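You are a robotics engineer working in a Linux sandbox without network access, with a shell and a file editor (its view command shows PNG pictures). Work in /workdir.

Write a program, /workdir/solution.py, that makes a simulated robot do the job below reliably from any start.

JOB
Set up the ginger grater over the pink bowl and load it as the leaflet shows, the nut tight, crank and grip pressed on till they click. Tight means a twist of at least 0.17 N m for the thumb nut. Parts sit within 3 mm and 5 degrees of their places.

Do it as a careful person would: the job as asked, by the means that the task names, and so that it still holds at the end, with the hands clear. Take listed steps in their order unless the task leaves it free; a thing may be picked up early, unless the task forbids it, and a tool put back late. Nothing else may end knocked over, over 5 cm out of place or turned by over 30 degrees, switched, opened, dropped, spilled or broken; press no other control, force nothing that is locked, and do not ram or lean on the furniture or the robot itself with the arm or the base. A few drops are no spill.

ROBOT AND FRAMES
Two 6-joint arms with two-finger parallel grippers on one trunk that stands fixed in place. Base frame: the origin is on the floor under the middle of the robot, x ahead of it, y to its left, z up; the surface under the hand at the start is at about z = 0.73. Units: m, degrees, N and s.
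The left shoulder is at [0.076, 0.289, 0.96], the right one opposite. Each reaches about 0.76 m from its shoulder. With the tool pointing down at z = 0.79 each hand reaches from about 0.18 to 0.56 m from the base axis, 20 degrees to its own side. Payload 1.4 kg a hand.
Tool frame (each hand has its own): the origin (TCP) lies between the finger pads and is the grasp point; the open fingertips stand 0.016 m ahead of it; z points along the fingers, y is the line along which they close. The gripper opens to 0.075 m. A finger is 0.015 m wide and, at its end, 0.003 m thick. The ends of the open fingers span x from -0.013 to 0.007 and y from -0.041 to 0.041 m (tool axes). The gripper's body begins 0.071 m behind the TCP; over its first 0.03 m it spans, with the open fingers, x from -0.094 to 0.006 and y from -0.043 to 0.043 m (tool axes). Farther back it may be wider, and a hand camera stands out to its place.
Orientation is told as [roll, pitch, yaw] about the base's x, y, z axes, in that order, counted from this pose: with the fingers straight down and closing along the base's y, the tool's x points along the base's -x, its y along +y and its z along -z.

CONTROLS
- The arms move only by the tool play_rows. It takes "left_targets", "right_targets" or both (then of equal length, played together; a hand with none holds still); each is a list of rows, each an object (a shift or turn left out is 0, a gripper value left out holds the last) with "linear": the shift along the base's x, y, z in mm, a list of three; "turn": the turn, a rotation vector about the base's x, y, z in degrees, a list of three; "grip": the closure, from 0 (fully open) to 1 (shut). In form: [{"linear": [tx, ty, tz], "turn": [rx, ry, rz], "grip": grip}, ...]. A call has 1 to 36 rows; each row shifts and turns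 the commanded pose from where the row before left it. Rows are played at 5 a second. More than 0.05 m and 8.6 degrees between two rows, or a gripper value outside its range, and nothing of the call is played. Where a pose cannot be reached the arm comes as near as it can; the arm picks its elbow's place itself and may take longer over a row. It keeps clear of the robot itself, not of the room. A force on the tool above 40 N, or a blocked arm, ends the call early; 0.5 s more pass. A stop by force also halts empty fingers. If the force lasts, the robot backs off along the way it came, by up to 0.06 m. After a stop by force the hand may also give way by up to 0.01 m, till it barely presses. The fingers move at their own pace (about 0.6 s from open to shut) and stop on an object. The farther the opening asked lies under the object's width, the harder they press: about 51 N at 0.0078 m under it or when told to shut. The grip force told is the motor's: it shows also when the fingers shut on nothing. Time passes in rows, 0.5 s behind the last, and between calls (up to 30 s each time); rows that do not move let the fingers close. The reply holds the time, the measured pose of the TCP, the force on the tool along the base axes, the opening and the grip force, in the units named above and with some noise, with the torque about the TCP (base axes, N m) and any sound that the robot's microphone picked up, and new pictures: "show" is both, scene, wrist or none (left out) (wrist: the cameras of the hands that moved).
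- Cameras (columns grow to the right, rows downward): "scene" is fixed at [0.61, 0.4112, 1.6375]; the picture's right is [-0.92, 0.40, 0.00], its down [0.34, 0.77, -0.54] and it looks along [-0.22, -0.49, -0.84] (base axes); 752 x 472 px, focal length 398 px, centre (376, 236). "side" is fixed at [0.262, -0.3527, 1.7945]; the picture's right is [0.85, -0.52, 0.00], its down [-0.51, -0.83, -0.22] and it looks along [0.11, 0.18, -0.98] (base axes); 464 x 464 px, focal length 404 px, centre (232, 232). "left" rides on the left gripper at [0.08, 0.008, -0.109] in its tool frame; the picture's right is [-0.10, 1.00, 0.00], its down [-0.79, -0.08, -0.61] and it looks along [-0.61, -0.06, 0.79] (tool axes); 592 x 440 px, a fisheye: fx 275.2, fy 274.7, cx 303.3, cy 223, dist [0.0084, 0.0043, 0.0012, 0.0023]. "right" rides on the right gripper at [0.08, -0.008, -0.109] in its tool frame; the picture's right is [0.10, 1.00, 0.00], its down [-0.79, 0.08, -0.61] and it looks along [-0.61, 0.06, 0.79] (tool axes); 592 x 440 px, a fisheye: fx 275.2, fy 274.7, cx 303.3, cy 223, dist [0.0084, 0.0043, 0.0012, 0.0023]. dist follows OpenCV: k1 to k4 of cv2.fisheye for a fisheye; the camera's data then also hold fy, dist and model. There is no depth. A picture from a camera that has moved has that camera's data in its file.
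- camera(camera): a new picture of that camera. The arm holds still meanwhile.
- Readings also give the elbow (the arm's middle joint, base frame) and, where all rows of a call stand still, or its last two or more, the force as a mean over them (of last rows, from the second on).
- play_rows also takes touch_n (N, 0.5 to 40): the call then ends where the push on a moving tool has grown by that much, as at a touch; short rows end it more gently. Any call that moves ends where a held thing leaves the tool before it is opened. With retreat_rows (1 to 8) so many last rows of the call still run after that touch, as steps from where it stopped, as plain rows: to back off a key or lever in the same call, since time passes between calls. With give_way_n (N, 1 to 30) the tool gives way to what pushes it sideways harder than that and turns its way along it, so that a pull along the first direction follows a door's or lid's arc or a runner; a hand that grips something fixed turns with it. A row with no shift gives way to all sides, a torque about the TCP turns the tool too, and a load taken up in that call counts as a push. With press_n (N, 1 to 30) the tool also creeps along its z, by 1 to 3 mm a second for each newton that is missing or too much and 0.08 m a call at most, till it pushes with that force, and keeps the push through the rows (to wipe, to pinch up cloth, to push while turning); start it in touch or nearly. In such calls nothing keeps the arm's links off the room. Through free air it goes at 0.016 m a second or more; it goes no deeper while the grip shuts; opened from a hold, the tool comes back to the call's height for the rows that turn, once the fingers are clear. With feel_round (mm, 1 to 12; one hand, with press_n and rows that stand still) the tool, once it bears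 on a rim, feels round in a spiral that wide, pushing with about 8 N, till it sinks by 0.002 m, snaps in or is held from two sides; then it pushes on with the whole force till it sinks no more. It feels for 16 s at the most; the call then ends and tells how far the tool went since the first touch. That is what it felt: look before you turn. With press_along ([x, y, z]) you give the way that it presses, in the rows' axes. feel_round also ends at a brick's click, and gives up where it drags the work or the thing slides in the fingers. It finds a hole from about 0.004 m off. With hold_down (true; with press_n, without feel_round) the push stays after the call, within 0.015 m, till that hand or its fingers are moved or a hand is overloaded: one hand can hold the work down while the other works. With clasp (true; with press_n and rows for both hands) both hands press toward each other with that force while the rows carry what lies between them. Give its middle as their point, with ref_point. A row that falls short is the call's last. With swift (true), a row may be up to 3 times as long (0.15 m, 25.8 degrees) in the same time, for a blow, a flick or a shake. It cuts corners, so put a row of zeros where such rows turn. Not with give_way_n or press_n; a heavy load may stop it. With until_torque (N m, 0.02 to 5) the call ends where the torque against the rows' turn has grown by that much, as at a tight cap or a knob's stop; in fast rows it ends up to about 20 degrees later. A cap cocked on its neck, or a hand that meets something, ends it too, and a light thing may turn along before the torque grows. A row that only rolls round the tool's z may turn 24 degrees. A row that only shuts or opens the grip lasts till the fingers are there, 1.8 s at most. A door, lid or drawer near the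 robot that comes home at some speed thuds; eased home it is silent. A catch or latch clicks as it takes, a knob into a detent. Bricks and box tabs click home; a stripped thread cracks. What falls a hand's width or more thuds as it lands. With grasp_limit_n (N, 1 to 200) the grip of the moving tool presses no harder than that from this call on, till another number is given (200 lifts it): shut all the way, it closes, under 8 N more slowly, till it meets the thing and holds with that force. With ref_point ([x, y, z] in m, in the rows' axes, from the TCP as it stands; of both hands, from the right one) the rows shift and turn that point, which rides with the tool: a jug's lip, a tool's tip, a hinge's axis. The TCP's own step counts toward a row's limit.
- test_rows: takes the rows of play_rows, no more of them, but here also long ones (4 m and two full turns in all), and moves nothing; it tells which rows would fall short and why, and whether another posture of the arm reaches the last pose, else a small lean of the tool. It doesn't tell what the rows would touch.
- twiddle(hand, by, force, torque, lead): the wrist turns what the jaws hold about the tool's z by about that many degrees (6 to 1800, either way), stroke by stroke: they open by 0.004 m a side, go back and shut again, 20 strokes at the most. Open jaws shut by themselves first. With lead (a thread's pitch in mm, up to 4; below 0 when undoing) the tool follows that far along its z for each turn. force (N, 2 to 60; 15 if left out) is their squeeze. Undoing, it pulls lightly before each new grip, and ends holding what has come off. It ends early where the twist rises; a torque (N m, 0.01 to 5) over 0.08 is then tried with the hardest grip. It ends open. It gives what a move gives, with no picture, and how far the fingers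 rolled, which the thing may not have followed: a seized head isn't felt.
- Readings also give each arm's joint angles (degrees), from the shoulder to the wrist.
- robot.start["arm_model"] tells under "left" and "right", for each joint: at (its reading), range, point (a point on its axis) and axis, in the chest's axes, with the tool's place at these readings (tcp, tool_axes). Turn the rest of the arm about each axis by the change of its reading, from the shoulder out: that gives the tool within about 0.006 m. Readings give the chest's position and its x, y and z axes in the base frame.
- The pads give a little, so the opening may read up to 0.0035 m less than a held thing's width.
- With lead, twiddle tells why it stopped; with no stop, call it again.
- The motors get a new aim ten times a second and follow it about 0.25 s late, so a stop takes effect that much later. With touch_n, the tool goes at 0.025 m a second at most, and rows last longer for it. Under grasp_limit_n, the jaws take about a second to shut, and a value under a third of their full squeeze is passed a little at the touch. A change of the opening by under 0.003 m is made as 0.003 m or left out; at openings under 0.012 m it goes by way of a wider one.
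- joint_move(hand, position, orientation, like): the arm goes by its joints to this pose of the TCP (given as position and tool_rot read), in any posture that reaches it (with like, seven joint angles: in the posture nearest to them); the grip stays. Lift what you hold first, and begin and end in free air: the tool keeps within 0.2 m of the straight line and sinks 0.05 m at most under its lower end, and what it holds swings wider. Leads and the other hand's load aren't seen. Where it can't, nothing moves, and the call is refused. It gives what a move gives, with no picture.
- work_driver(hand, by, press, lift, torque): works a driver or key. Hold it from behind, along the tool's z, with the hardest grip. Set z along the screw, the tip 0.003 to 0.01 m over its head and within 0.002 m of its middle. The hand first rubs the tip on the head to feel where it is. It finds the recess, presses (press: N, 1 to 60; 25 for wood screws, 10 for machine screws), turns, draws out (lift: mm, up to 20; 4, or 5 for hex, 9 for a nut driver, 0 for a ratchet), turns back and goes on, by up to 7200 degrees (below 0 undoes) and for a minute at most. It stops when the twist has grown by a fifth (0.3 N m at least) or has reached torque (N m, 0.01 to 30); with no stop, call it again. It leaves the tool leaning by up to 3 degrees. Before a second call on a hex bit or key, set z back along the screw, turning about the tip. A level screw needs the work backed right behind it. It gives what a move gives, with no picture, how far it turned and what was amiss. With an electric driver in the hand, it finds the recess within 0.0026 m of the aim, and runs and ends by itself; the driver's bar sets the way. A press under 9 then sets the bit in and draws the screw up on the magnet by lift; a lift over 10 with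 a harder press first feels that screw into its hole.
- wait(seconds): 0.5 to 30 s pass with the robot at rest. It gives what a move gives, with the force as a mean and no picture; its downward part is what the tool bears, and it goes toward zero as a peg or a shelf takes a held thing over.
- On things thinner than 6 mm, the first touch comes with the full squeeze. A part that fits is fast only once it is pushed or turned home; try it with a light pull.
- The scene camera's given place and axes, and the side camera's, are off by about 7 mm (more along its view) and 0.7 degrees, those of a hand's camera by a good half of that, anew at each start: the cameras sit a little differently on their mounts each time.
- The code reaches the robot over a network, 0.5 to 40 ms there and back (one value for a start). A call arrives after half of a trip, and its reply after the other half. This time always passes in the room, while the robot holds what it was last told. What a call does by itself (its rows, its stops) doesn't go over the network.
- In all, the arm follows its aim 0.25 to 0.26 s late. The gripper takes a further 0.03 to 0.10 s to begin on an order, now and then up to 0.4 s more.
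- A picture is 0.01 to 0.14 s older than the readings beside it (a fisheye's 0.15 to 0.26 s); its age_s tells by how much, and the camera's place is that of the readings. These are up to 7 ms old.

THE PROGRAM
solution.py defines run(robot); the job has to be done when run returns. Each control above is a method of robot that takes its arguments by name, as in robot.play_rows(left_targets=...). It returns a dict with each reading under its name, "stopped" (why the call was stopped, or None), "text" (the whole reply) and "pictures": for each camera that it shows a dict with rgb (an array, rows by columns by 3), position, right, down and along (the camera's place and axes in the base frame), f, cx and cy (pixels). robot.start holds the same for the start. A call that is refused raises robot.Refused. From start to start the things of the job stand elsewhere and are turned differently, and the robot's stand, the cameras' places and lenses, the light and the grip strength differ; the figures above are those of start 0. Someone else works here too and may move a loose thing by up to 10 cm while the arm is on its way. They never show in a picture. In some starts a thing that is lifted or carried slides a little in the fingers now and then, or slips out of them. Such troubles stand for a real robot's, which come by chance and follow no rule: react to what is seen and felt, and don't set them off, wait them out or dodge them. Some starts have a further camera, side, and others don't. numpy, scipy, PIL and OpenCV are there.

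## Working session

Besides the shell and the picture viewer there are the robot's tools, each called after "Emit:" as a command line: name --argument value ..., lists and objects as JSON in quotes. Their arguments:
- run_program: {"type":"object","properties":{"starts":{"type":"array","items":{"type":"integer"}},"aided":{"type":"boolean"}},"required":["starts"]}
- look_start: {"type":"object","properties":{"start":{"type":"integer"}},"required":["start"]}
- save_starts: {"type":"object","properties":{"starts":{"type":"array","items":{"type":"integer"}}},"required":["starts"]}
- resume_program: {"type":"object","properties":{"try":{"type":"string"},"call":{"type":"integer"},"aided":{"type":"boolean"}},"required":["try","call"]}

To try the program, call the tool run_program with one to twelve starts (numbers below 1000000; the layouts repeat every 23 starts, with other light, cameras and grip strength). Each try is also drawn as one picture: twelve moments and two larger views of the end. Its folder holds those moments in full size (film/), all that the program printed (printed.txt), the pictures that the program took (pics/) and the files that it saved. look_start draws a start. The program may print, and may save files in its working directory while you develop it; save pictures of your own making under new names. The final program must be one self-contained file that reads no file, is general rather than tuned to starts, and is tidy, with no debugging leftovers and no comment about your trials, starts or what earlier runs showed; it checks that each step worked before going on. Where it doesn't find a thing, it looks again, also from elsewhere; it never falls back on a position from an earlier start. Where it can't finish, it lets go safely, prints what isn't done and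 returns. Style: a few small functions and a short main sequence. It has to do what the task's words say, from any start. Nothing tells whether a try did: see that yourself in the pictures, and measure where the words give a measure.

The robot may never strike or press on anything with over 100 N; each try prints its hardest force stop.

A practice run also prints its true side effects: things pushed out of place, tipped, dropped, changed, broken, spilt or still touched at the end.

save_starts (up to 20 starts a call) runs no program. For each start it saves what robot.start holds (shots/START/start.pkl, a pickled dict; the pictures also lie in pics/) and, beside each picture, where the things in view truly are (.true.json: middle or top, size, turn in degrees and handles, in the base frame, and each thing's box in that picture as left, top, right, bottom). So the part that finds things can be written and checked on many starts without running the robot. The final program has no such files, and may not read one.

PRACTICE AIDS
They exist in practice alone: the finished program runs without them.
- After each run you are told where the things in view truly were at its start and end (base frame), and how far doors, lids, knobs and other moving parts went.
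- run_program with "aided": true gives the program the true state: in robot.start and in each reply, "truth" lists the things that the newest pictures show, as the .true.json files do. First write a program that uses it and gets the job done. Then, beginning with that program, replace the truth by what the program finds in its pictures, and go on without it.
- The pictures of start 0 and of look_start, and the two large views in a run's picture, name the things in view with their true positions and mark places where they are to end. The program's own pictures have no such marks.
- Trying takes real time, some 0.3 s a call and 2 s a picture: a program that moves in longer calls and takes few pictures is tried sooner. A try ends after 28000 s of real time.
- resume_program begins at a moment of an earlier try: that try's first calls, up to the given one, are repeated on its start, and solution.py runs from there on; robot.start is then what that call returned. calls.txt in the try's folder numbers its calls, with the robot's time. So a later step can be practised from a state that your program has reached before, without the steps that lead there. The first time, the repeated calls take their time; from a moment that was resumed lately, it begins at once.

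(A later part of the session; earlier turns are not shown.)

View /workdir/v/sheet.png

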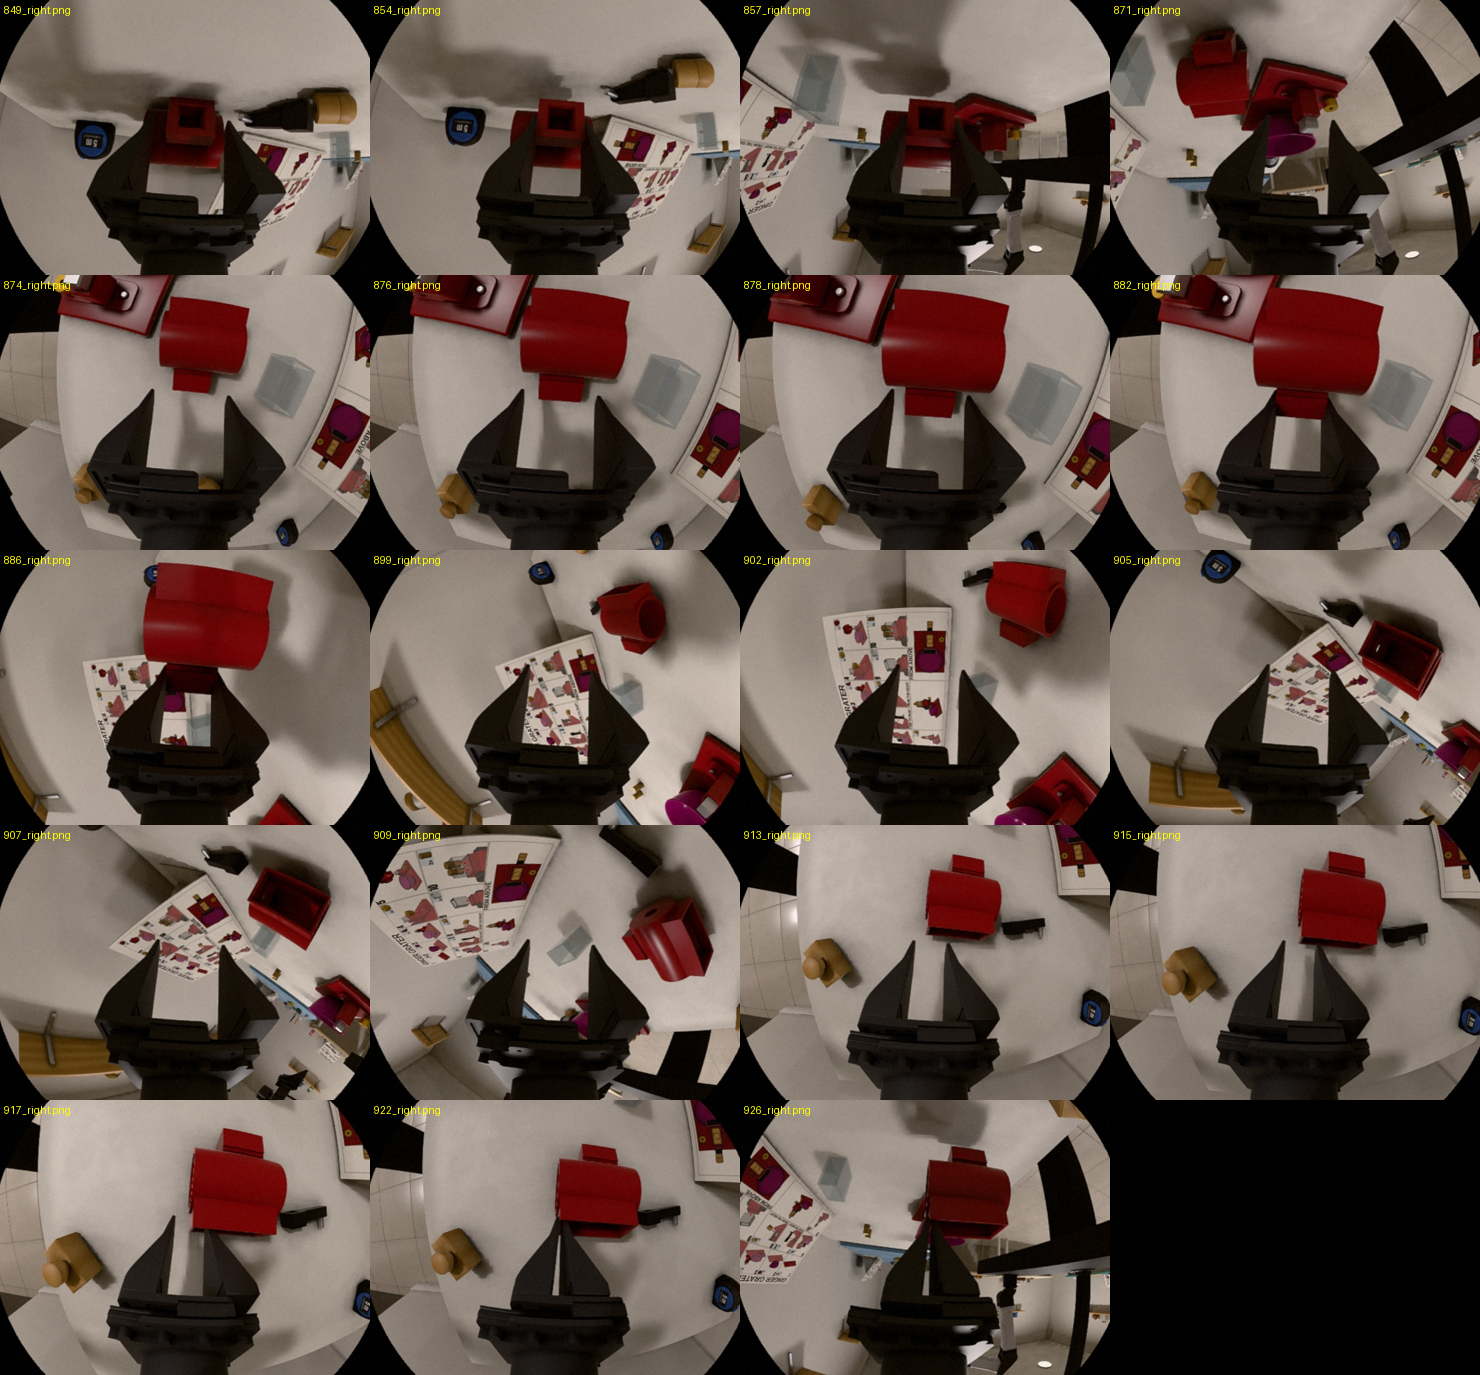

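```bash
cd /workdir; cat > dev/ray.py <<'E'
import json,sys,numpy as np,glob
def pt(run,n,u,v,z):
    j=json.load(open(glob.glob(f'/workdir/runs/{run}/pics/{n}_*.json')[0]))
    x,y=(u-j['cx'])/j['f'],(v-j['cy'])/j['fy']; th=np.hypot(x,y)
    d=np.array(j['along'])*np.cos(th)+(np.array(j['right'])*x+np.array(j['down'])*y)/th*np.sin(th)
    p=np.array(j['position']); return (p+d*(z-p[2])/d[2]).round(3), p
r='078_start239'
for name,n,u,v,z in [('grip',795,(1030-740)*1.6,90*1.6,.742),('crank',795,(1068-740)*1.6,103*1.6,.742),('grip',798,(1300-1110)*1.6,28*1.6,.742),('grip',802,(567-370)*1.6,(303-275)*1.6,.742),('grip',811,(937-740)*1.6,(297-275)*1.6,.742),
  ('grip',837,(932-740)*1.6,(925-825)*1.6,.742),('crank',837,(931-740)*1.6,(937-825)*1.6,.742),('grip',849,335*1.6,108*1.6,.742),('crank',849,280*1.6,115*1.6,.742),('grip',854,(695-370)*1.6,72*1.6,.742),('grip',874,210*1.6,(483-275)*1.6,.742),
  ('housing',899,(632-370)*1.6,(617-550)*1.6,.78),('housing',905,(1400-1110)*1.6,(660-550)*1.6,.8),('crank',905,(1342-1110)*1.6,(612-550)*1.6,.742),('housing',913,(963-740)*1.6,(900-825)*1.6,.76),('crank',913,(1023-740)*1.6,(927-825)*1.6,.742)]:
    print(name,n,*pt(r,n,u,v,z))
E
python3 dev/ray.py; sed -n '826,852p' runs/078_start239/calls.txt | tr '\n' ';'; cat src/67_grasps*; grep -n "def feel_slip" -A32 src/60_arm*
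```

```text
grip 795 [ 0.546 -0.297  0.742] [ 0.4003 -0.2959  0.9627]
crank 795 [ 0.632 -0.298  0.742] [ 0.4003 -0.2959  0.9627]
grip 798 [ 0.552 -0.298  0.742] [ 0.5813 -0.3351  0.9767]
grip 802 [ 0.55  -0.301  0.742] [ 0.5778 -0.3274  0.9236]
grip 811 [ 0.55  -0.301  0.742] [ 0.58   -0.3264  0.9586]
grip 837 [ 0.583 -0.284  0.742] [ 0.2728 -0.308   1.0996]
crank 837 [ 0.629 -0.284  0.742] [ 0.2728 -0.308   1.0996]
grip 849 [ 0.604 -0.289  0.742] [ 0.5737 -0.4183  0.783 ]
crank 849 [ 0.645 -0.305  0.742] [ 0.5737 -0.4183  0.783 ]
grip 854 [ 0.603 -0.283  0.742] [ 0.5725 -0.4176  0.815 ]
grip 874 [ 0.598 -0.27   0.742] [ 0.5263 -0.0747  0.9421]
housing 899 [ 0.547 -0.257  0.78 ] [ 0.388  -0.2702  0.931 ]
housing 905 [ 0.532 -0.363  0.8  ] [ 0.501  -0.4326  0.829 ]
crank 905 [ 0.654 -0.305  0.742] [ 0.501  -0.4326  0.829 ]
housing 913 [ 0.58  -0.252  0.76 ] [ 0.5363 -0.2853  0.9599]
crank 913 [ 0.671 -0.285  0.742] [ 0.5363 -0.2853  0.9599]
826 1255.2 s play_rows;827 1255.2 s camera;828 1263.4 s play_rows;829 1270.6 s play_rows;830 1276.3 s play_rows;831 1276.3 s camera;832 1277.5 s play_rows;833 1278.2 s play_rows;834 1279.1 s play_rows;835 1279.9 s play_rows;836 1280.6 s play_rows;837 1281.5 s play_rows;838 1282.2 s play_rows;839 1283.2 s play_rows;840 1283.9 s play_rows;841 1285.0 s play_rows;842 1286.5 s play_rows;843 1288.4 s play_rows;844 1288.4 s camera;845 1298.1 s play_rows;846 1298.1 s camera;847 1304.5 s play_rows;848 1306.2 s play_rows;849 1306.2 s camera;850 1310.4 s play_rows;851 1310.4 s camera;852 1316.9 s play_rows;# ---------------------------------------------------------------- choosing grasps

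LIFT = (0, 0, 35)


def opening(width, spare=24):
    return np.minimum(width + spare, 75)


@functools.cache
def sound_grasps(kind, aside=0):
    """Which of a kind's grasps keep the rest of the hand off the part, even if it is so far aside."""
    gaps = [gap_to([(kind.shape, EYE)], *hand_balls(kind.grasps @ shift(x, 0, -back), widths)) for x in both(aside)
            for back, widths in ((0, kind.widths + 6), (0, opening(kind.widths)), (15, opening(kind.widths)))]
    return np.min(gaps, 0) > 1


def elbow_room(arm, thing, joints, widths):
    """How much room the arm has round it while it handles a thing, for each set of joint angles."""
    centres, radii = arm_balls(arm, joints, widths)
    gaps = [gap_to(obstacles(arm.world, thing), centres, radii), 4 * ((centres[..., 2] - 1.2 * radii).min(1) - TABLE),
            15 + fence_gap(arm.world, centres, radii) / 4]
    return np.min(gaps + [gap_to_arm(arm.other, [arm.other.read], centres, radii)] if arm.other.busy else gaps, 0)


def blind(arm, thing, tools):
    """Whether other things hide the thing from the hand's camera just before each grasp."""
    sight = at(tools, np.linspace(arm.camera.place[:3, 3] - (0, 0, 50), (8, 0, -12), 12))
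    return gap_to(obstacles(arm.world, thing), sight, np.full(12, 4)) < 0


def grasp_costs(arm, thing, poses, away, spare=24, push=(0, 0, 0), kind=None):
    """How awkward it is to hold the thing, by pose, fold and grasp, and to move it away so far."""
    kind = kind or thing.kind
    if len(poses) > 4:
        return np.vstack([grasp_costs(arm, thing, poses[i:i + 4], away, spare, push, kind) for i in range(0, len(poses), 4)])
    tools = (np.array(poses)[:, None] @ kind.folds)[:, :, None] @ kind.grasps
    costs = np.full(tools.shape[:3], np.inf)
    index = np.argwhere(sound_grasps(kind) & (tools[..., 2, 2] < 0.1))
    tools = tools[tuple(index.T)]
    joints = arm.joints_for(np.array([tools, tools @ shift(z=-45), shift(*away) @ tools]))
    strain = arm.strain(joints[0], push) if norm(push) else 0 * joints[0]
    room = np.minimum(slack(joints).min(0), slack(joints[0] + strain))
    keep = room > 2
    if keep.any():
        widths = np.tile(opening(kind.widths[index[keep, 2]], spare), 3)
        gap = elbow_room(arm, thing, joints[:, keep].reshape(-1, 6), widths).reshape(3, -1).min(0)
        tilt = np.degrees(np.arccos(np.clip(-tools[keep, 2, 2], -1, 1)))
        effort = norm(strain[keep]) / 15 if norm(push) else tilt / 45
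        risk = 4 * arm.dread(joints[1, keep]) + (6 * blind(arm, thing, tools[keep]) if away is LIFT else 0)
        costs[tuple(index[keep].T)] = np.where(gap > 2.5, 10 / room[keep] + 12 / np.maximum(gap, 1) + effort ** 2 + risk, np.inf)
    return costs + (kind.widths < 10) + ~sound_grasps(kind, 3)


def best_grasp(arm, thing, kind, push=(0, 0, 0), angle=0):
    """The tool's place, and the width, to push a fitted thing with, or to turn it clockwise."""
    before, after = grasp_costs(arm, thing, [thing.pose, thing.pose @ turn("z", -angle)], (0, 0, 0), 20, push, kind)
    costs = before + np.minimum(after, 10)
    if np.isinf(costs.min()):
        raise Setback(f"the {arm.side} hand cannot get at the {thing.name}")
    fold, grasp = np.unravel_index(costs.argmin(), costs.shape)
    return kind.folds[fold] @ kind.grasps[grasp], kind.widths[grasp]


def lifting_cost(thing, *without):
    """How awkward it is at best to pick a thing up, or would be without some others."""
    known = {other: other.known for other in without}
    for other in without:
        other.known = 0.0
    cost = min(grasp_costs(arm, thing, [thing.pose], LIFT).min() for arm in thing.world.arms if not arm.busy)
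    for other in without:
        other.known = known[other]
    return cost


def hindrance(thing):
    """The neighbour, if any, that has to make way before a thing can be picked up."""
    world, cost = thing.world, lifting_cost(thing)
    neighbours = [t for t in world.loose if t not in (thing, world.base, world.drum) and norm(t.middle - thing.middle) < 200]
    if cost > 7:
        costs = {t: lifting_cost(thing, t) + 7 for t in neighbours if lifting_cost(t) < 7}
        return min((t for t in costs if costs[t] < cost), key=costs.get, default=None)


def on_top(world, points):
    """How far each set of points lies within the part of the table that the things stood on at first."""
    planes = ConvexHull(world.table).equations
    return -(points[..., :2] @ planes[:, :2].T + planes[:, 2]).max((-2, -1))


def landings(thing, count):
    """Stances to put a thing down in. One that has fallen over may be let go aslant, so that it drops onto another side."""
    kind, chance = thing.kind, thing.world.chance
    if not thing.fallen:
        return kind.rests[0]
    ways = chance.choice([0, stance_near(kind.falls, thing.pose)[0]] * 3 + [*range(len(kind.falls))], count)
    slants = chance.integers(2, size=count) * np.where(ways, 22, 10)
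    poses = turn("x", slants) @ turn("z", chance.uniform(0, 360, count)) @ kind.falls[ways]
    return shift(z=-at(poses, kind.shape.corners)[..., 2].min(1)) @ poses


def free_spots(thing, *kept):
    """Random poses on the table in which a thing is well clear of all others, and of the room that is kept free."""
    world, kind = thing.world, thing.kind
    tried, wanted = (5000, 900) if thing.fallen else (3000, 80)
    spots = world.chance.uniform(world.table.min(0), world.table.max(0), (tried, 2))
    spots = spots[np.hypot(spots[:, 0] - 60, abs(spots[:, 1]) - 300) < 580]
    poses = on_table(*spots.T, world.chance.uniform(0, 360, len(spots))) @ landings(thing, len(spots))
    skins = at(poses, kind.skin)
    gaps = gap_to(obstacles(world, thing) + [(BASE.shape, pose) for pose in (*world.kept, *kept)], skins, np.zeros(len(kind.skin)))
    gaps = np.minimum(gaps, on_top(world, skins) + 18)
    return poses[gaps > np.clip(np.sort(gaps)[-wanted], 10, 30)][:max(wanted, 500)]


def at_rest(thing, pose):
    return on_table(*pose[:2, 3]) @ stance_near(thing.kind.falls, pose)[1]


def spot_costs(arms, thing, spots):
    """How awkward it is to lift a thing, by arm, spot and grasp."""
    return np.hstack([[grasp_costs(arm, thing, some, LIFT).min(1) for arm in arms] for some in np.array_split(spots, 1 + len(spots) // 5)])


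def next_hop(thing, goal):
    """The arm, grasp and width to pick a thing up with, and where to put it down for another grasp if that pays.
    The goal tells what each grasp costs each arm in the end."""
    arms = [arm for arm in thing.world.arms if not arm.busy]
    here = np.array([grasp_costs(arm, thing, [thing.pose], LIFT)[0] for arm in arms])
    here *= thing.world.chance.uniform(1, 1.15, here.shape)
    ahead = final = np.array([goal(arm) for arm in arms])
    if (here + final[:, None]).min() > 8:
        spots = free_spots(thing)[:3000 // len(thing.kind.folds)]
        down = spot_costs(arms, thing, spots)
        up = spot_costs(arms, thing, [at_rest(thing, spot) for spot in spots]) if thing.fallen else down
        for _ in range(3):
            via = down + (up + ahead[:, None]).min((0, 2))[:, None] + 2
            ahead = np.minimum(final, via.min(1, initial=np.inf))
    costs = here + ahead[:, None]
    if np.isinf(costs.min()):
        raise Setback(f"no grasp suits the {thing.name}")
    index, fold, grasp = np.unravel_index(costs.argmin(), costs.shape)
    stop = spots[via[index, :, grasp].argmin()] if ahead[index, grasp] < final[index, grasp] else None
    return arms[index], thing.kind.folds[fold] @ thing.kind.grasps[grasp], thing.kind.widths[grasp], stop


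92:def feel_slip(arm, thing):
93-    """Shuts the jaws anew to feel whether a thing that has slid is still between them."""
94-    least, arm.pinch = min(0.4 * arm.pinch, 2), 0.0
95-    for _ in range(2):
96-        with contextlib.suppress(Setback):
97-            set_jaws(arm, 0, thing.kind.squeeze)
98-    if arm.width < least:
99-        lose(thing)
100-        raise Setback(f"the {thing.name} slipped out of the fingers")
101-    arm.pinch = arm.width
102-    thing.loosen(spread(6, 10))
103-    raise Setback(f"the {thing.name} slid in the fingers")
104-
105-
106-def rows_for(arm, path):
107-    tools = links(arm.side, path)[-1]
108-    return [dict(linear=(b - a)[:3, 3].tolist(), turn=to_step(b @ inv(a))[3:].tolist()) for a, b in zip(tools, tools[1:])]
109-
110-
111-def play(paths):
112-    """Takes the aim of one arm, or of both, along a path of joint angles."""
113-    world = next(iter(paths)).world
114-    rows = {arm: rows_for(arm, np.array([arm.aim, *path])) for arm, path in paths.items()}
115-    for first in range(0, max(map(len, rows.values())), 36):
116-        reply = world.robot.play_rows(**{arm.side + "_targets": rows[arm][first:first + 36] for arm in rows})
117-        for arm, path in paths.items():
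118-            arm.aim = path[:first + 36][-1]
119-        note(world, reply)
120-        if "would meet" in world.reply["text"]:
121-            arm.shun()
122-            raise Blocked("the robot was in its own way")
123-
124-
```

View /workdir/runs/078_start239/pics/886_right.png

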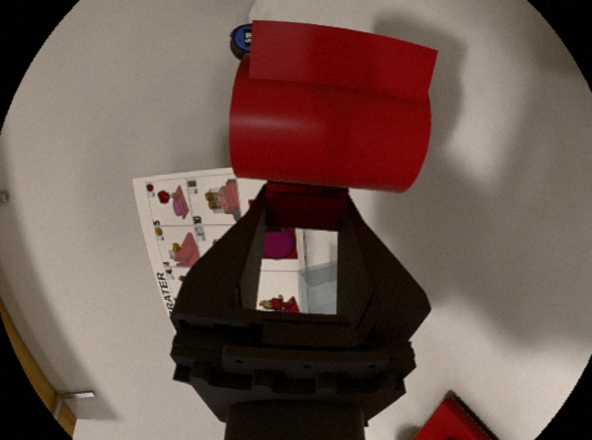

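```bash
cd /workdir; python3 - <<'E'
from PIL import Image, ImageDraw
r='runs/078_start239/pics/'
items=[('899_right',(330,20,530,200)),('902_right',(340,0,540,180)),('905_right',(330,60,560,260)),('907_right',(310,10,560,220)),('909_right',(340,0,590,270)),('913_right',(270,30,520,230)),('922_right',(270,40,520,240)),('926_right',(200,0,480,220))]
im=Image.new('RGB',(1440,640))
for i,(n,b) in enumerate(items):
    p=Image.open(r+n+'.png').convert('RGB').crop(b).resize((360,320),Image.LANCZOS); ImageDraw.Draw(p).text((3,3),n,fill=(255,255,0)); im.paste(p,(360*(i%4),320*(i//4)))
im.save('v/sheet.png')
E
ls runs/078_start239/pics | grep png | awk -F_ '$1>890 && $1<1000{print $1"_"substr($2,1,1)}' | sort -n | tr '\n' ' '; sed -n '843,890p' runs/078_start239/calls.txt | tr '\n' ';'
```

```text
899_r 902_r 905_r 907_r 909_r 913_r 915_r 917_r 922_r 926_r 936_r 939_r 941_r 944_r 948_r 950_r 952_r 956_r 959_r 962_l 963_l 966_l 967_r 970_l 971_r 993_l 994_r 998_l 843 1288.4 s play_rows;844 1288.4 s camera;845 1298.1 s play_rows;846 1298.1 s camera;847 1304.5 s play_rows;848 1306.2 s play_rows;849 1306.2 s camera;850 1310.4 s play_rows;851 1310.4 s camera;852 1316.9 s play_rows;853 1316.9 s camera;854 1329.3 s play_rows;855 1334.5 s play_rows;856 1338.0 s play_rows;857 1338.0 s camera;858 1339.8 s play_rows;859 1339.8 s camera;860 1341.2 s play_rows;861 1341.2 s camera;862 1342.0 s play_rows;863 1342.8 s play_rows;864 1343.9 s play_rows;865 1345.4 s play_rows;866 1345.4 s camera;867 1354.2 s play_rows;868 1361.9 s play_rows;869 1363.2 s play_rows;870 1363.2 s camera;871 1365.5 s play_rows;872 1366.4 s play_rows;873 1367.3 s play_rows;874 1368.0 s play_rows;875 1369.2 s play_rows;876 1370.9 s play_rows;877 1373.5 s play_rows;878 1375.5 s play_rows;879 1375.5 s camera;880 1384.4 s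 play_rows;881 1385.7 s play_rows;882 1385.7 s camera;883 1390.9 s play_rows;884 1390.9 s camera;885 1406.2 s play_rows;886 1407.5 s play_rows;887 1407.5 s camera;888 1413.2 s play_rows;889 1415.8 s play_rows;890 1417.7 s play_rows;
```

View /workdir/v/sheet.png

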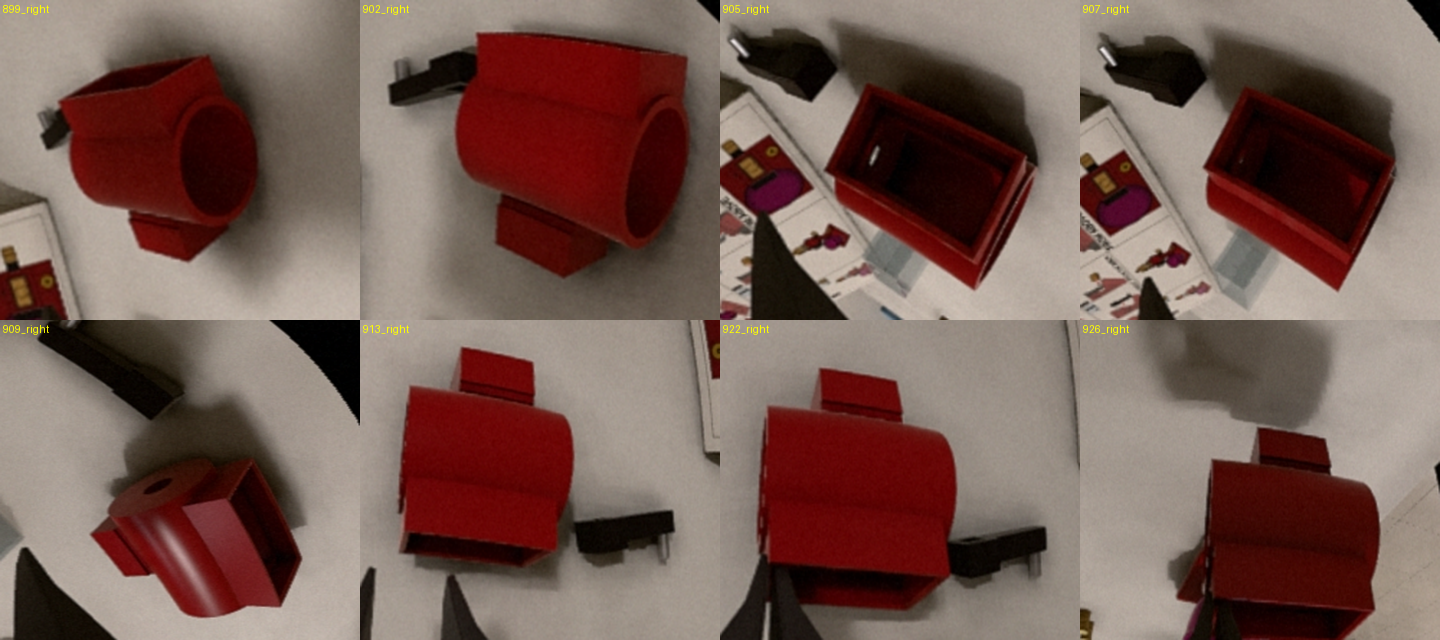

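```bash
cd /workdir; python3 - <<'E'
import json,glob,numpy as np
for n in (857,871,882,886,899,917,922,926,936):
    j=json.load(open(glob.glob(f'runs/078_start239/pics/{n}_*.json')[0]))
    C=np.array([j['right'],j['down'],j['along']]).T
    Ct=np.array([[0.10,1,0],[-0.79,0.08,-0.61],[-0.61,0.06,0.79]]).T
    R=C@np.linalg.inv(Ct); p=np.array(j['position'])-R@[0.08,-0.008,-0.109]
    print(n,p.round(3),'z',R[:,2].round(2),'y',R[:,1].round(2))
E
ls runs/078_start234/pics | grep png | awk -F_ '{print $1"_"substr($2,1,1)}' | sort -n | tail -70 | tr '\n' ' '; cat dev/t_193.py | head -40; cat src/50_world*
```

```text
857 [ 0.534 -0.123  0.795] z [-0.13  0.7  -0.71] y [-0.99 -0.13  0.05]
871 [ 0.454 -0.111  0.856] z [-0.32  0.46 -0.83] y [-0.94 -0.19  0.26]
882 [ 0.534 -0.113  0.801] z [-0.06  0.24 -0.97] y [ 0.99  0.1  -0.04]
886 [ 0.529 -0.226  0.819] z [ 0.85 -0.34 -0.41] y [-0.37  0.17 -0.91]
899 [ 0.514 -0.229  0.902] z [ 0.86 -0.28 -0.42] y [-0.28  0.43 -0.85]
917 [ 0.536 -0.288  0.78 ] z [ 0.03  0.43 -0.9 ] y [ 0.98 -0.16 -0.04]
922 [ 0.536 -0.288  0.815] z [ 0.03  0.43 -0.9 ] y [ 0.98 -0.15 -0.04]
926 [ 0.484 -0.206  0.866] z [-0.04  0.63 -0.78] y [-0.99 -0.05  0.01]
936 [ 0.455 -0.112  0.84 ] z [ 0.16 -0.32 -0.93] y [-0.63 -0.75  0.15]
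809_r 811_r 817_r 826_r 829_r 833_r 835_r 837_r 839_r 841_r 843_r 845_r 847_r 849_r 852_r 854_r 856_r 858_r 862_r 864_r 867_r 870_r 872_r 875_r 877_r 879_r 882_r 884_r 886_r 888_r 890_r 894_r 896_r 898_r 901_r 903_r 905_r 907_r 911_r 913_r 916_r 919_r 921_r 924_r 927_r 930_r 933_r 935_r 939_r 941_r 943_r 946_r 948_r 950_r 952_r 954_r 956_r 958_r 961_r 964_r 967_r 972_r 974_r 976_r 978_r 981_r 985_r 989_r 991_r 994_r from load import *
import types
d='/workdir/runs/076_start193'
R=pickle.load(open(d+'/rec.pkl','rb')); n,b=R[1]['x']; st,doubt,more=pickle.loads(b)
start=pickle.load(open(sorted(glob.glob('/workdir/shots/*/start.pkl'))[0],'rb'))
w=World(types.SimpleNamespace(start=start)); w.doubt=doubt; w.__dict__.update(more)
for f,dd in zip(w.frames,st):
    f.__dict__.update(dd); f.parent=w if dd['parent']<0 else w.frames[dd['parent']]
arm=w.right; thing=arm.held; print(thing.name,to_step(inv(thing.place)),arm.width,thing.fallen)
spots=free_spots(thing); print(len(spots))
for lift in (0,2,4,8):
    joints = arm.joints_for((shift(z=[[lift], [LIFT[2]]]) @ spots)[:, :, None] @ thing.kind.folds @ inv(thing.place))
    room = slack(joints).min(0); spot, fold = np.nonzero(room > 2)
    c,r=arm_balls(arm,joints[0,spot,fold],arm.width+14)
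    gap = elbow_room(arm, thing, joints[0, spot, fold], arm.width + 14)
    print(lift,len(spot),(gap>2).sum(),gap.max(),((c[...,2]-1.2*r).min(1)-TABLE).max())
# ---------------------------------------------------------------- where everything is

STATES, SEEN, GLIMPSED = 6 * 26, 0.55, 0.4
HELD, LYING = spread(3, 3, 6, 6, 6, 6), spread(6, 6, 0.3, 0.5, 0.5, 8)
SWUNG, ASKEW = spread(0.3, 0.3, 2, 1, 1, 10), spread(0, 0, 4, 9, 9, 0)


class Frame:
    """A pose that hangs on another one. One Kalman filter keeps the errors of all frames."""

    def __init__(self, parent, place, doubt):
        self.world = parent.world
        self.slot = slice(6 * len(self.world.frames), 6 * len(self.world.frames) + 6)
        self.world.frames.append(self)
        self.put(parent, place, doubt)

    @property
    def pose(self):
        return self.parent.pose @ self.place

    def own_slopes(self):
        return np.eye(6)

    def slopes(self):
        """The frame's step, in its own axes, for each of the filter's errors."""
        slopes = carry(inv(self.place)) @ self.parent.slopes()
        slopes[:, self.slot] += self.own_slopes()
        return slopes

    def slopes_from(self, other):
        return self.slopes() - carry(inv(self.pose) @ other.pose) @ other.slopes()

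    def correct(self, step):
        self.place = self.place @ from_step(step)

    def loosen(self, doubt):
        self.world.doubt[self.slot, self.slot] += doubt

    def put(self, parent, place, doubt):
        self.parent, self.place = parent, place
        self.world.doubt[self.slot] = self.world.doubt[:, self.slot] = 0
        self.world.doubt[self.slot, self.slot] = doubt

    def hang_on(self, parent):
        change = np.eye(STATES)
        change[self.slot] = self.slopes_from(parent)
        self.world.doubt = change @ self.world.doubt @ change.T
        self.parent, self.place = parent, inv(parent.pose) @ self.pose


class Thing(Frame):
    """It hangs on the world while it lies loose, on an arm while it is held, and on another thing once it is fitted.
    It is known by the sum of its sightings, each worth less than 1; the way round that it is taken to lie has a lead on the others."""

    def __init__(self, world, name, kind):
        self.name, self.kind, self.shape, self.known, self.lead = name, kind, kind.shape, 0.0, 0.0
        self.rests, self.fallen = CRADLED[None] if kind is DRUM else kind.rests, False
        super().__init__(world, EYE, spread(0))

    @property
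    def middle(self):
        return at(self.pose, self.shape.middle)

    @property
    def fitted(self):
        return isinstance(self.parent, Thing)

    @property
    def dropped(self):
        return self.rests is self.kind.falls

    def in_own_axes(self, doubt):
        """Takes a doubt about the thing's middle, in the room's axes."""
        matrix = carry(inv(self.pose) @ shift(*self.middle))
        return matrix @ doubt @ matrix.T

    def loosen(self, doubt):
        super().loosen(self.in_own_axes(doubt))


class World:
    pose = EYE

    def __init__(self, robot):
        self.robot, self.world, self.frames, self.doubt = robot, self, [], np.zeros((STATES, STATES))
        self.chance, self.reply, self.clicked = np.random.default_rng(0), robot.start, False
        self.arms = self.left, self.right = Arm(self, "left"), Arm(self, "right")
        self.left.other, self.right.other = self.right, self.left
        kinds = dict(base=BASE, bowl=BOWL, drum=DRUM, cradle=CRADLE, housing=HOUSING, column=COLUMN, pusher=PUSHER,
                     crank=CRANK, ginger=GINGER, second_ginger=GINGER, nut=NUT, grip=GRIP, hopper=HOPPER)
        self.things = [Thing(self, name, kind) for name, kind in kinds.items()]
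        self.__dict__.update({thing.name: thing for thing in self.things})
        self.table, self.kept, self.sighted = np.zeros((0, 2)), np.zeros((0, 4, 4)), []

    @property
    def loose(self):
        return [thing for thing in self.things if thing.parent is self and thing is not self.cradle]

    def slopes(self):
        return np.zeros((6, STATES))

    def correct(self, errors):
        for frame in self.frames:
            frame.correct(errors[frame.slot])


def blockers_for(eye, things, arms):
    """The shapes, placed in the camera's frame, that may stand between a camera pose and some things."""
    placed = [(t.shape, t.pose) for t in things[0].world.things if t.known and t not in things and t.kind not in (CRADLE, HOPPER)]
    placed += [(shape, arm.pose @ place) for arm in arms for shape, place in arm.fingers() + [(PALM, EYE)]]
    line = np.vstack([np.linspace(eye[:3, 3], t.middle, 20) for t in things])
    cone = np.hstack([np.linspace(0, norm(t.shape.half), 20) for t in things])
    return [(shape, inv(eye) @ pose) for shape, pose in placed
            if (norm(line - at(pose, shape.middle)) - cone).min() < norm(shape.half)]


def best_fit(view, group, guess, doubt, blockers, start=None):
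    """Fits from as many starts as the doubt calls for."""
    if start is not None:
        return fit(view, group, guess, doubt, start, 0, blockers)
    steps = np.random.default_rng(0).multivariate_normal(np.zeros(6), doubt, 16, check_valid="ignore")
    starts = [guess, guess] + [guess @ from_step(step) for step in steps]
    corners = group[0][0].corners
    moves = view.project(at(np.array(starts), corners)) - view.project(at(guess, corners))
    slip, warp = np.sqrt((moves.mean(1) ** 2).mean()), moves.std(1).mean()
    fits = []
    for start, reaches in zip(starts[:int(min(2 + 3 * warp, 12))], itertools.cycle([(4, 3, 2), (8, 5, 3, 2)])):
        fits.append(fit(view, group, guess, doubt, start, min(4 * slip, 60) * (slip > 1.5), blockers, reaches))
        if fits[-1].merit > 0.88:
            break
    return max(fits, key=lambda found: found.merit)


def picture_noise(view, shape, pose):
    """What a good fit leaves in doubt, however many edges it has."""
    distance, ray, size = norm(at(pose, shape.middle)), unit(inv(pose)[:3, 3] - shape.middle), norm(shape.half)
    blur = 0.25 * distance / view.focal[0]
    noise = spread(blur + 0.003 * size, np.degrees(blur / size) + 0.1)
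    noise[:3, :3] += np.outer(ray, ray) * (0.7 * blur * distance / size) ** 2
    return noise


def observe(view, thing, *company, start=None):
    """Corrects the filter by what a picture shows of a thing, or of several as one body."""
    world, camera = thing.world, view.camera
    guess, slopes = inv(camera.pose) @ thing.pose, thing.slopes_from(camera)
    group = [(t.shape, inv(thing.pose) @ t.pose) for t in (thing, *company)]
    blockers = blockers_for(camera.pose, [thing, *company], world.arms)
    noise = picture_noise(view, thing.shape, guess) + spread(1, 0.5) * bool(company)
    doubt = slopes @ world.doubt @ slopes.T + noise
    found = best_fit(view, group, guess, doubt, blockers, start)
    upsets = {world: thing.in_own_axes(LYING), camera.parent: thing.in_own_axes(HELD), world.drum: SWUNG}
    if found.merit < 0.83 and not company and thing.parent in upsets:
        second = best_fit(view, group, guess, doubt + upsets[thing.parent], blockers)
        if second.merit > max(found.merit + 0.08, SEEN) + 4 / (second.support + 1):
            Frame.loosen(thing, upsets[thing.parent])
            found, doubt = second, doubt + upsets[thing.parent]
    if found.score > SEEN:
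        pull = (found.information + inv(doubt)) @ to_step(inv(guess) @ found.pose)
        doubt = slopes @ world.doubt @ slopes.T + noise * (1 + 8 * max(0.85 - found.score, 0)) ** 2
        gain, left = world.doubt @ slopes.T @ inv(doubt), inv(found.information + inv(doubt))
        world.doubt = world.doubt - gain @ (doubt - left) @ gain.T
        world.doubt = (world.doubt + world.doubt.T) / 2
        world.correct(gain @ left @ pull)
        world.correct(gain @ to_step(inv(thing.pose) @ camera.pose @ guess @ from_step(slopes @ gain @ left @ pull)))
    return found
```

```bash
cd /workdir; grep -n "def photograph" -A16 src/*; grep -n "class View" -A30 src/40*; grep -n "^def gap_to(" -A16 src/*; grep -n "^class Arm" -A50 src/60* | head -90; cat dev/load.py; cat dev/sub.py
```

```text
src/60_arm.py:179:def photograph(arm):
src/60_arm.py-180-    return View(arm.world.robot.camera(camera=arm.side)["pictures"][arm.side], arm.camera)
src/60_arm.py-181-
src/60_arm.py-182-
src/60_arm.py-183-def calibrate_camera(arm):
src/60_arm.py-184-    """Finds how the camera sits on the hand from its picture of the open fingers."""
src/60_arm.py-185-    view, guess = photograph(arm), inv(MOUNT[arm.side])
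src/60_arm.py-186-    doubt = carry(MOUNT[arm.side]) @ spread(4, 4, 6, 0.3, 0.3, 0.3) @ carry(MOUNT[arm.side]).T
src/60_arm.py-187-    fits = [fit(view, arm.fingers(), guess, doubt, shift(z=z) @ guess, 24, reaches=(8, 4, 2, 2)) for z in (-10, -5, 0, 5, 10)]
src/60_arm.py-188-    arm.camera.place, arm.lens = inv(max(fits, key=lambda found: found.merit).pose), view
src/60_arm.py-189-
src/60_arm.py-190-
19:class View:
20-    """One picture, with its lens and the frame of its camera."""
21-    numbers = itertools.count()
22-
23-    def __init__(self, picture, camera):
24-        self.rgb, self.tints, self.camera, self.number = picture["rgb"], tints_of(picture["rgb"]), camera, next(View.numbers)
25-        self.focal = np.array([picture["f"], picture.get("fy", picture["f"])])
26-        self.centre = np.array([picture["cx"], picture["cy"]]) - 0.5
27-        self.bend = np.r_[picture["dist"][::-1], 1] if picture.get("model") == "fisheye" else None
28-        self.size = np.array(self.rgb.shape[1::-1])
29-        mix = np.array([[0.5, 0.6, 0.4], [1.3, -1.3, 0], [0.7, 0.7, -1.4]], np.float32)
30-        self.tones = cv2.transform(self.rgb.astype(np.float32), mix)
31-        self.grain = float(np.median(norm(self.tones - cv2.blur(self.tones, (3, 3)))[:200, 150:450]))
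32-
33-    def project(self, points):
34-        """Pixels of points that are given in the camera's frame."""
35-        if self.bend is None:
36-            return points[..., :2] / np.maximum(points[..., 2:], 1e-6) * self.focal + self.centre
37-        off = norm(points[..., :2]) + 1e-9
38-        angle = np.minimum(np.arctan2(off, points[..., 2]), 1.6)
39-        return points[..., :2] * (angle * np.polyval(self.bend, angle ** 2) / off)[..., None] * self.focal + self.centre
40-
41-    def rays(self, pixels):
42-        flat = (np.asarray(pixels, float) - self.centre) / self.focal
43-        if self.bend is None:
44-            return unit(np.concatenate([flat, np.ones_like(flat[..., :1])], -1))
45-        angle = bent = norm(flat)
46-        for _ in range(4):
47-            angle = bent / np.polyval(self.bend, angle ** 2)
48-        return np.concatenate([unit(flat) * np.sin(angle)[..., None], np.cos(angle)[..., None]], -1)
49-
src/65_plan.py:33:def gap_to(placed, centres, radii):
src/65_plan.py-34-    """For each set of balls, the least gap to any of the placed shapes."""
src/65_plan.py-35-    points, sizes = centres.reshape(-1, 3), np.resize(radii, centres.size // 3)
src/65_plan.py-36-    gaps = np.full(len(points), FAR)
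src/65_plan.py-37-    for shape, pose in placed:
src/65_plan.py-38-        middle, reach = at(pose, shape.middle), abs(pose[:3, :3]) @ shape.half + FAR
src/65_plan.py-39-        near = np.flatnonzero((abs(points[:, 0] - middle[0]) < reach[0] + sizes) & (abs(points[:, 1] - middle[1]) < reach[1] + sizes))
src/65_plan.py-40-        local = at(inv(pose), points[near])
src/65_plan.py-41-        gap = norm(np.maximum(abs(local - shape.middle) - shape.half, 0))
src/65_plan.py-42-        close = gap - sizes[near] < 25
src/65_plan.py-43-        gap[close] = np.maximum(gap[close], shape.gap(local[close]))
src/65_plan.py-44-        gaps[near] = np.minimum(gaps[near], gap - sizes[near])
src/65_plan.py-45-    return gaps.reshape(centres.shape[:-1]).min(-1)
src/65_plan.py-46-
src/65_plan.py-47-
src/65_plan.py-48-def obstacles(world, *ignored):
src/65_plan.py-49-    return [(TRUNK, EYE)] + [(t.shape, t.pose) for t in world.things if t.known and t not in ignored]
9:class Arm(Frame):
10-    """The frame of a tool. The soft joints have an aim and a reading, and truly stand an error off the reading."""
11-
12-    def __init__(self, world, side):
13-        super().__init__(Frame(world, shift(*SHOULDER[side]), spread(4, 0.7)), EYE, spread(1, 1, 1, 2.2, 2.2, 2.7))
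14-        self.side, self.error, self.camera = side, np.zeros(6), Frame(self, MOUNT[side], spread(0))
15-        self.aim = self.read = self.reading()
16-        self.busy, self.pinch, self.mishaps = False, 0.0, np.zeros((0, 6))
17-        self.follow()
18-
19-    def reading(self):
20-        roll, pitch, yaw = self.world.reply[self.side + "_tool_rot"]
21-        position = np.multiply(self.world.reply[self.side + "_position"], 1000)
22-        return joints_for(self.side, shift(*position) @ turn("z", yaw) @ turn("y", pitch) @ turn("x", roll) @ turn("y", 180))
23-
24-    def follow(self):
25-        before, self.read, self.width = self.read, self.reading(), self.world.reply[self.side + "_width"] * 1000
26-        self.loosen(spread(*PLAY) * min(abs(self.read - before).max() / 60, 1))
27-        self.correct(0)
28-
29-    def own_slopes(self):
30-        return joint_slopes(self.side, self.read + self.error)
31-
32-    def correct(self, step):
33-        self.error = self.error + step
34-        self.place = shift(*-SHOULDER[self.side]) @ links(self.side, self.read + self.error)[-1]
35-
36-    def links(self, joints):
37-        return self.parent.pose @ shift(*-SHOULDER[self.side]) @ np.array(links(self.side, joints + self.error))
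38-
39-    def joints_for(self, tool):
40-        return joints_for(self.side, shift(*SHOULDER[self.side]) @ inv(self.parent.pose) @ tool) - self.error
41-
42-    def strain(self, joints, force, point=(0, 0, 10)):
43-        """How far the aim has to lead the joints for a point of the tool to push with a force."""
44-        *frames, tool = self.links(joints)
45-        point = tool[..., :3, :3] @ point + tool[..., :3, 3]
46-        return np.stack([(np.cross(point - frame[..., :3, 3], force) * frame[..., :3, axis]).sum(-1)
47-                         for frame, axis in zip(frames, (2, 1, 1, 1, 2, 0))], -1) / STIFFNESS
48-
49-    def sag(self, joints):
50-        return self.strain(joints, (0, 0, self.held.kind.weight if self.held else 0))
51-
52-    @property
53-    def push(self):
54-        """The force that the tool exerts, beyond bearing its load."""
55-        slopes, lead = self.strain(self.read, np.eye(3)), self.aim - self.read - self.sag(self.read)
56-        return np.linalg.lstsq((slopes / FRICTION).T, lead / FRICTION, rcond=None)[0]
57-
58-    @property
59-    def lag(self):
import glob,pickle,sys,time,os,json
os.system('rm -f /workdir/v/a.png')
_src=''.join(open(f).read() for f in sorted(glob.glob('/workdir/src/[0-8]*.py')))
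open('/tmp/_lib.py','w').write(_src)
exec(compile(_src,'/tmp/_lib.py','exec'))
np.set_printoptions(precision=2,suppress=True,linewidth=170)
def sheet(ims,w,f='/workdir/v/a.png'):
    ims=list(ims)
    while len(ims)%w: ims.append(np.zeros_like(ims[0]))
    cv2.imwrite(f,np.vstack([np.hstack(ims[i:i+w]) for i in range(0,len(ims),w)]))
def overlay(view,items,n=500,pad=8,gamma=.7,roi=None,blockers=(),text=''):
    px=[visible_lines(view,g,p,blockers)[1] for g,p in items]
    a=np.vstack(px) if roi is None else roi
    if len(a)==0: a=np.array([[0,0],[591,439.]])
    c=(a.min(0)+a.max(0))/2; s=(a.max(0)-a.min(0)).max()+2*pad; k=n/s
    M=np.array([[-k,0,n/2+k*c[0]],[0,-k,n/2+k*c[1]]])
    im=cv2.warpAffine(view.rgb,M,(n,n),flags=cv2.INTER_CUBIC).astype(np.float32)
    im=np.ascontiguousarray((np.clip(im/max(np.percentile(im,99.5),1),0,1)**gamma*255).astype(np.uint8)[...,::-1])
    for q,col in zip(px,[(0,255,0),(255,255,0),(255,0,0),(0,255,255)]*5):
        for u in q@M[:,:2].T+M[:,2]: cv2.circle(im,(int(u[0]*16),int(u[1]*16)),14,col,-1,cv2.LINE_AA,4)
    cv2.putText(im,text,(3,14),0,.45,(255,60,0),1,cv2.LINE_AA)
    return im
def pics(run): return pickle.load(open(glob.glob(f'/workdir/runs/{run}/pics.pkl')[0],'rb'))
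def tru(p,name):
    t=[t for t in p['truth'] if name in t['name']]
    return t[-1] if t else None
import glob
def sub(f,a,b):
    f=glob.glob(f'/workdir/src/{f}*')[0] if f[0].isdigit() else '/workdir/dev/'+f
    s=open(f).read(); assert s.count(a)==1,(f,s.count(a),a); open(f,'w').write(s.replace(a,b))
def redef(f,name,code):
    import re
    f=glob.glob(f'/workdir/src/{f}*')[0]; s=open(f).read()
    m=re.search(r'^(def|class) '+name+r'\b.*?\n\n\n',s,re.S|re.M); assert m,name
    open(f,'w').write(s[:m.start()]+(code.strip('\n')+'\n\n\n' if code.strip() else '')+s[m.end():])
```

```bash
cd /workdir; python3 dev/sheet.py 078_start234 884 930
```

```text
(no output)
```

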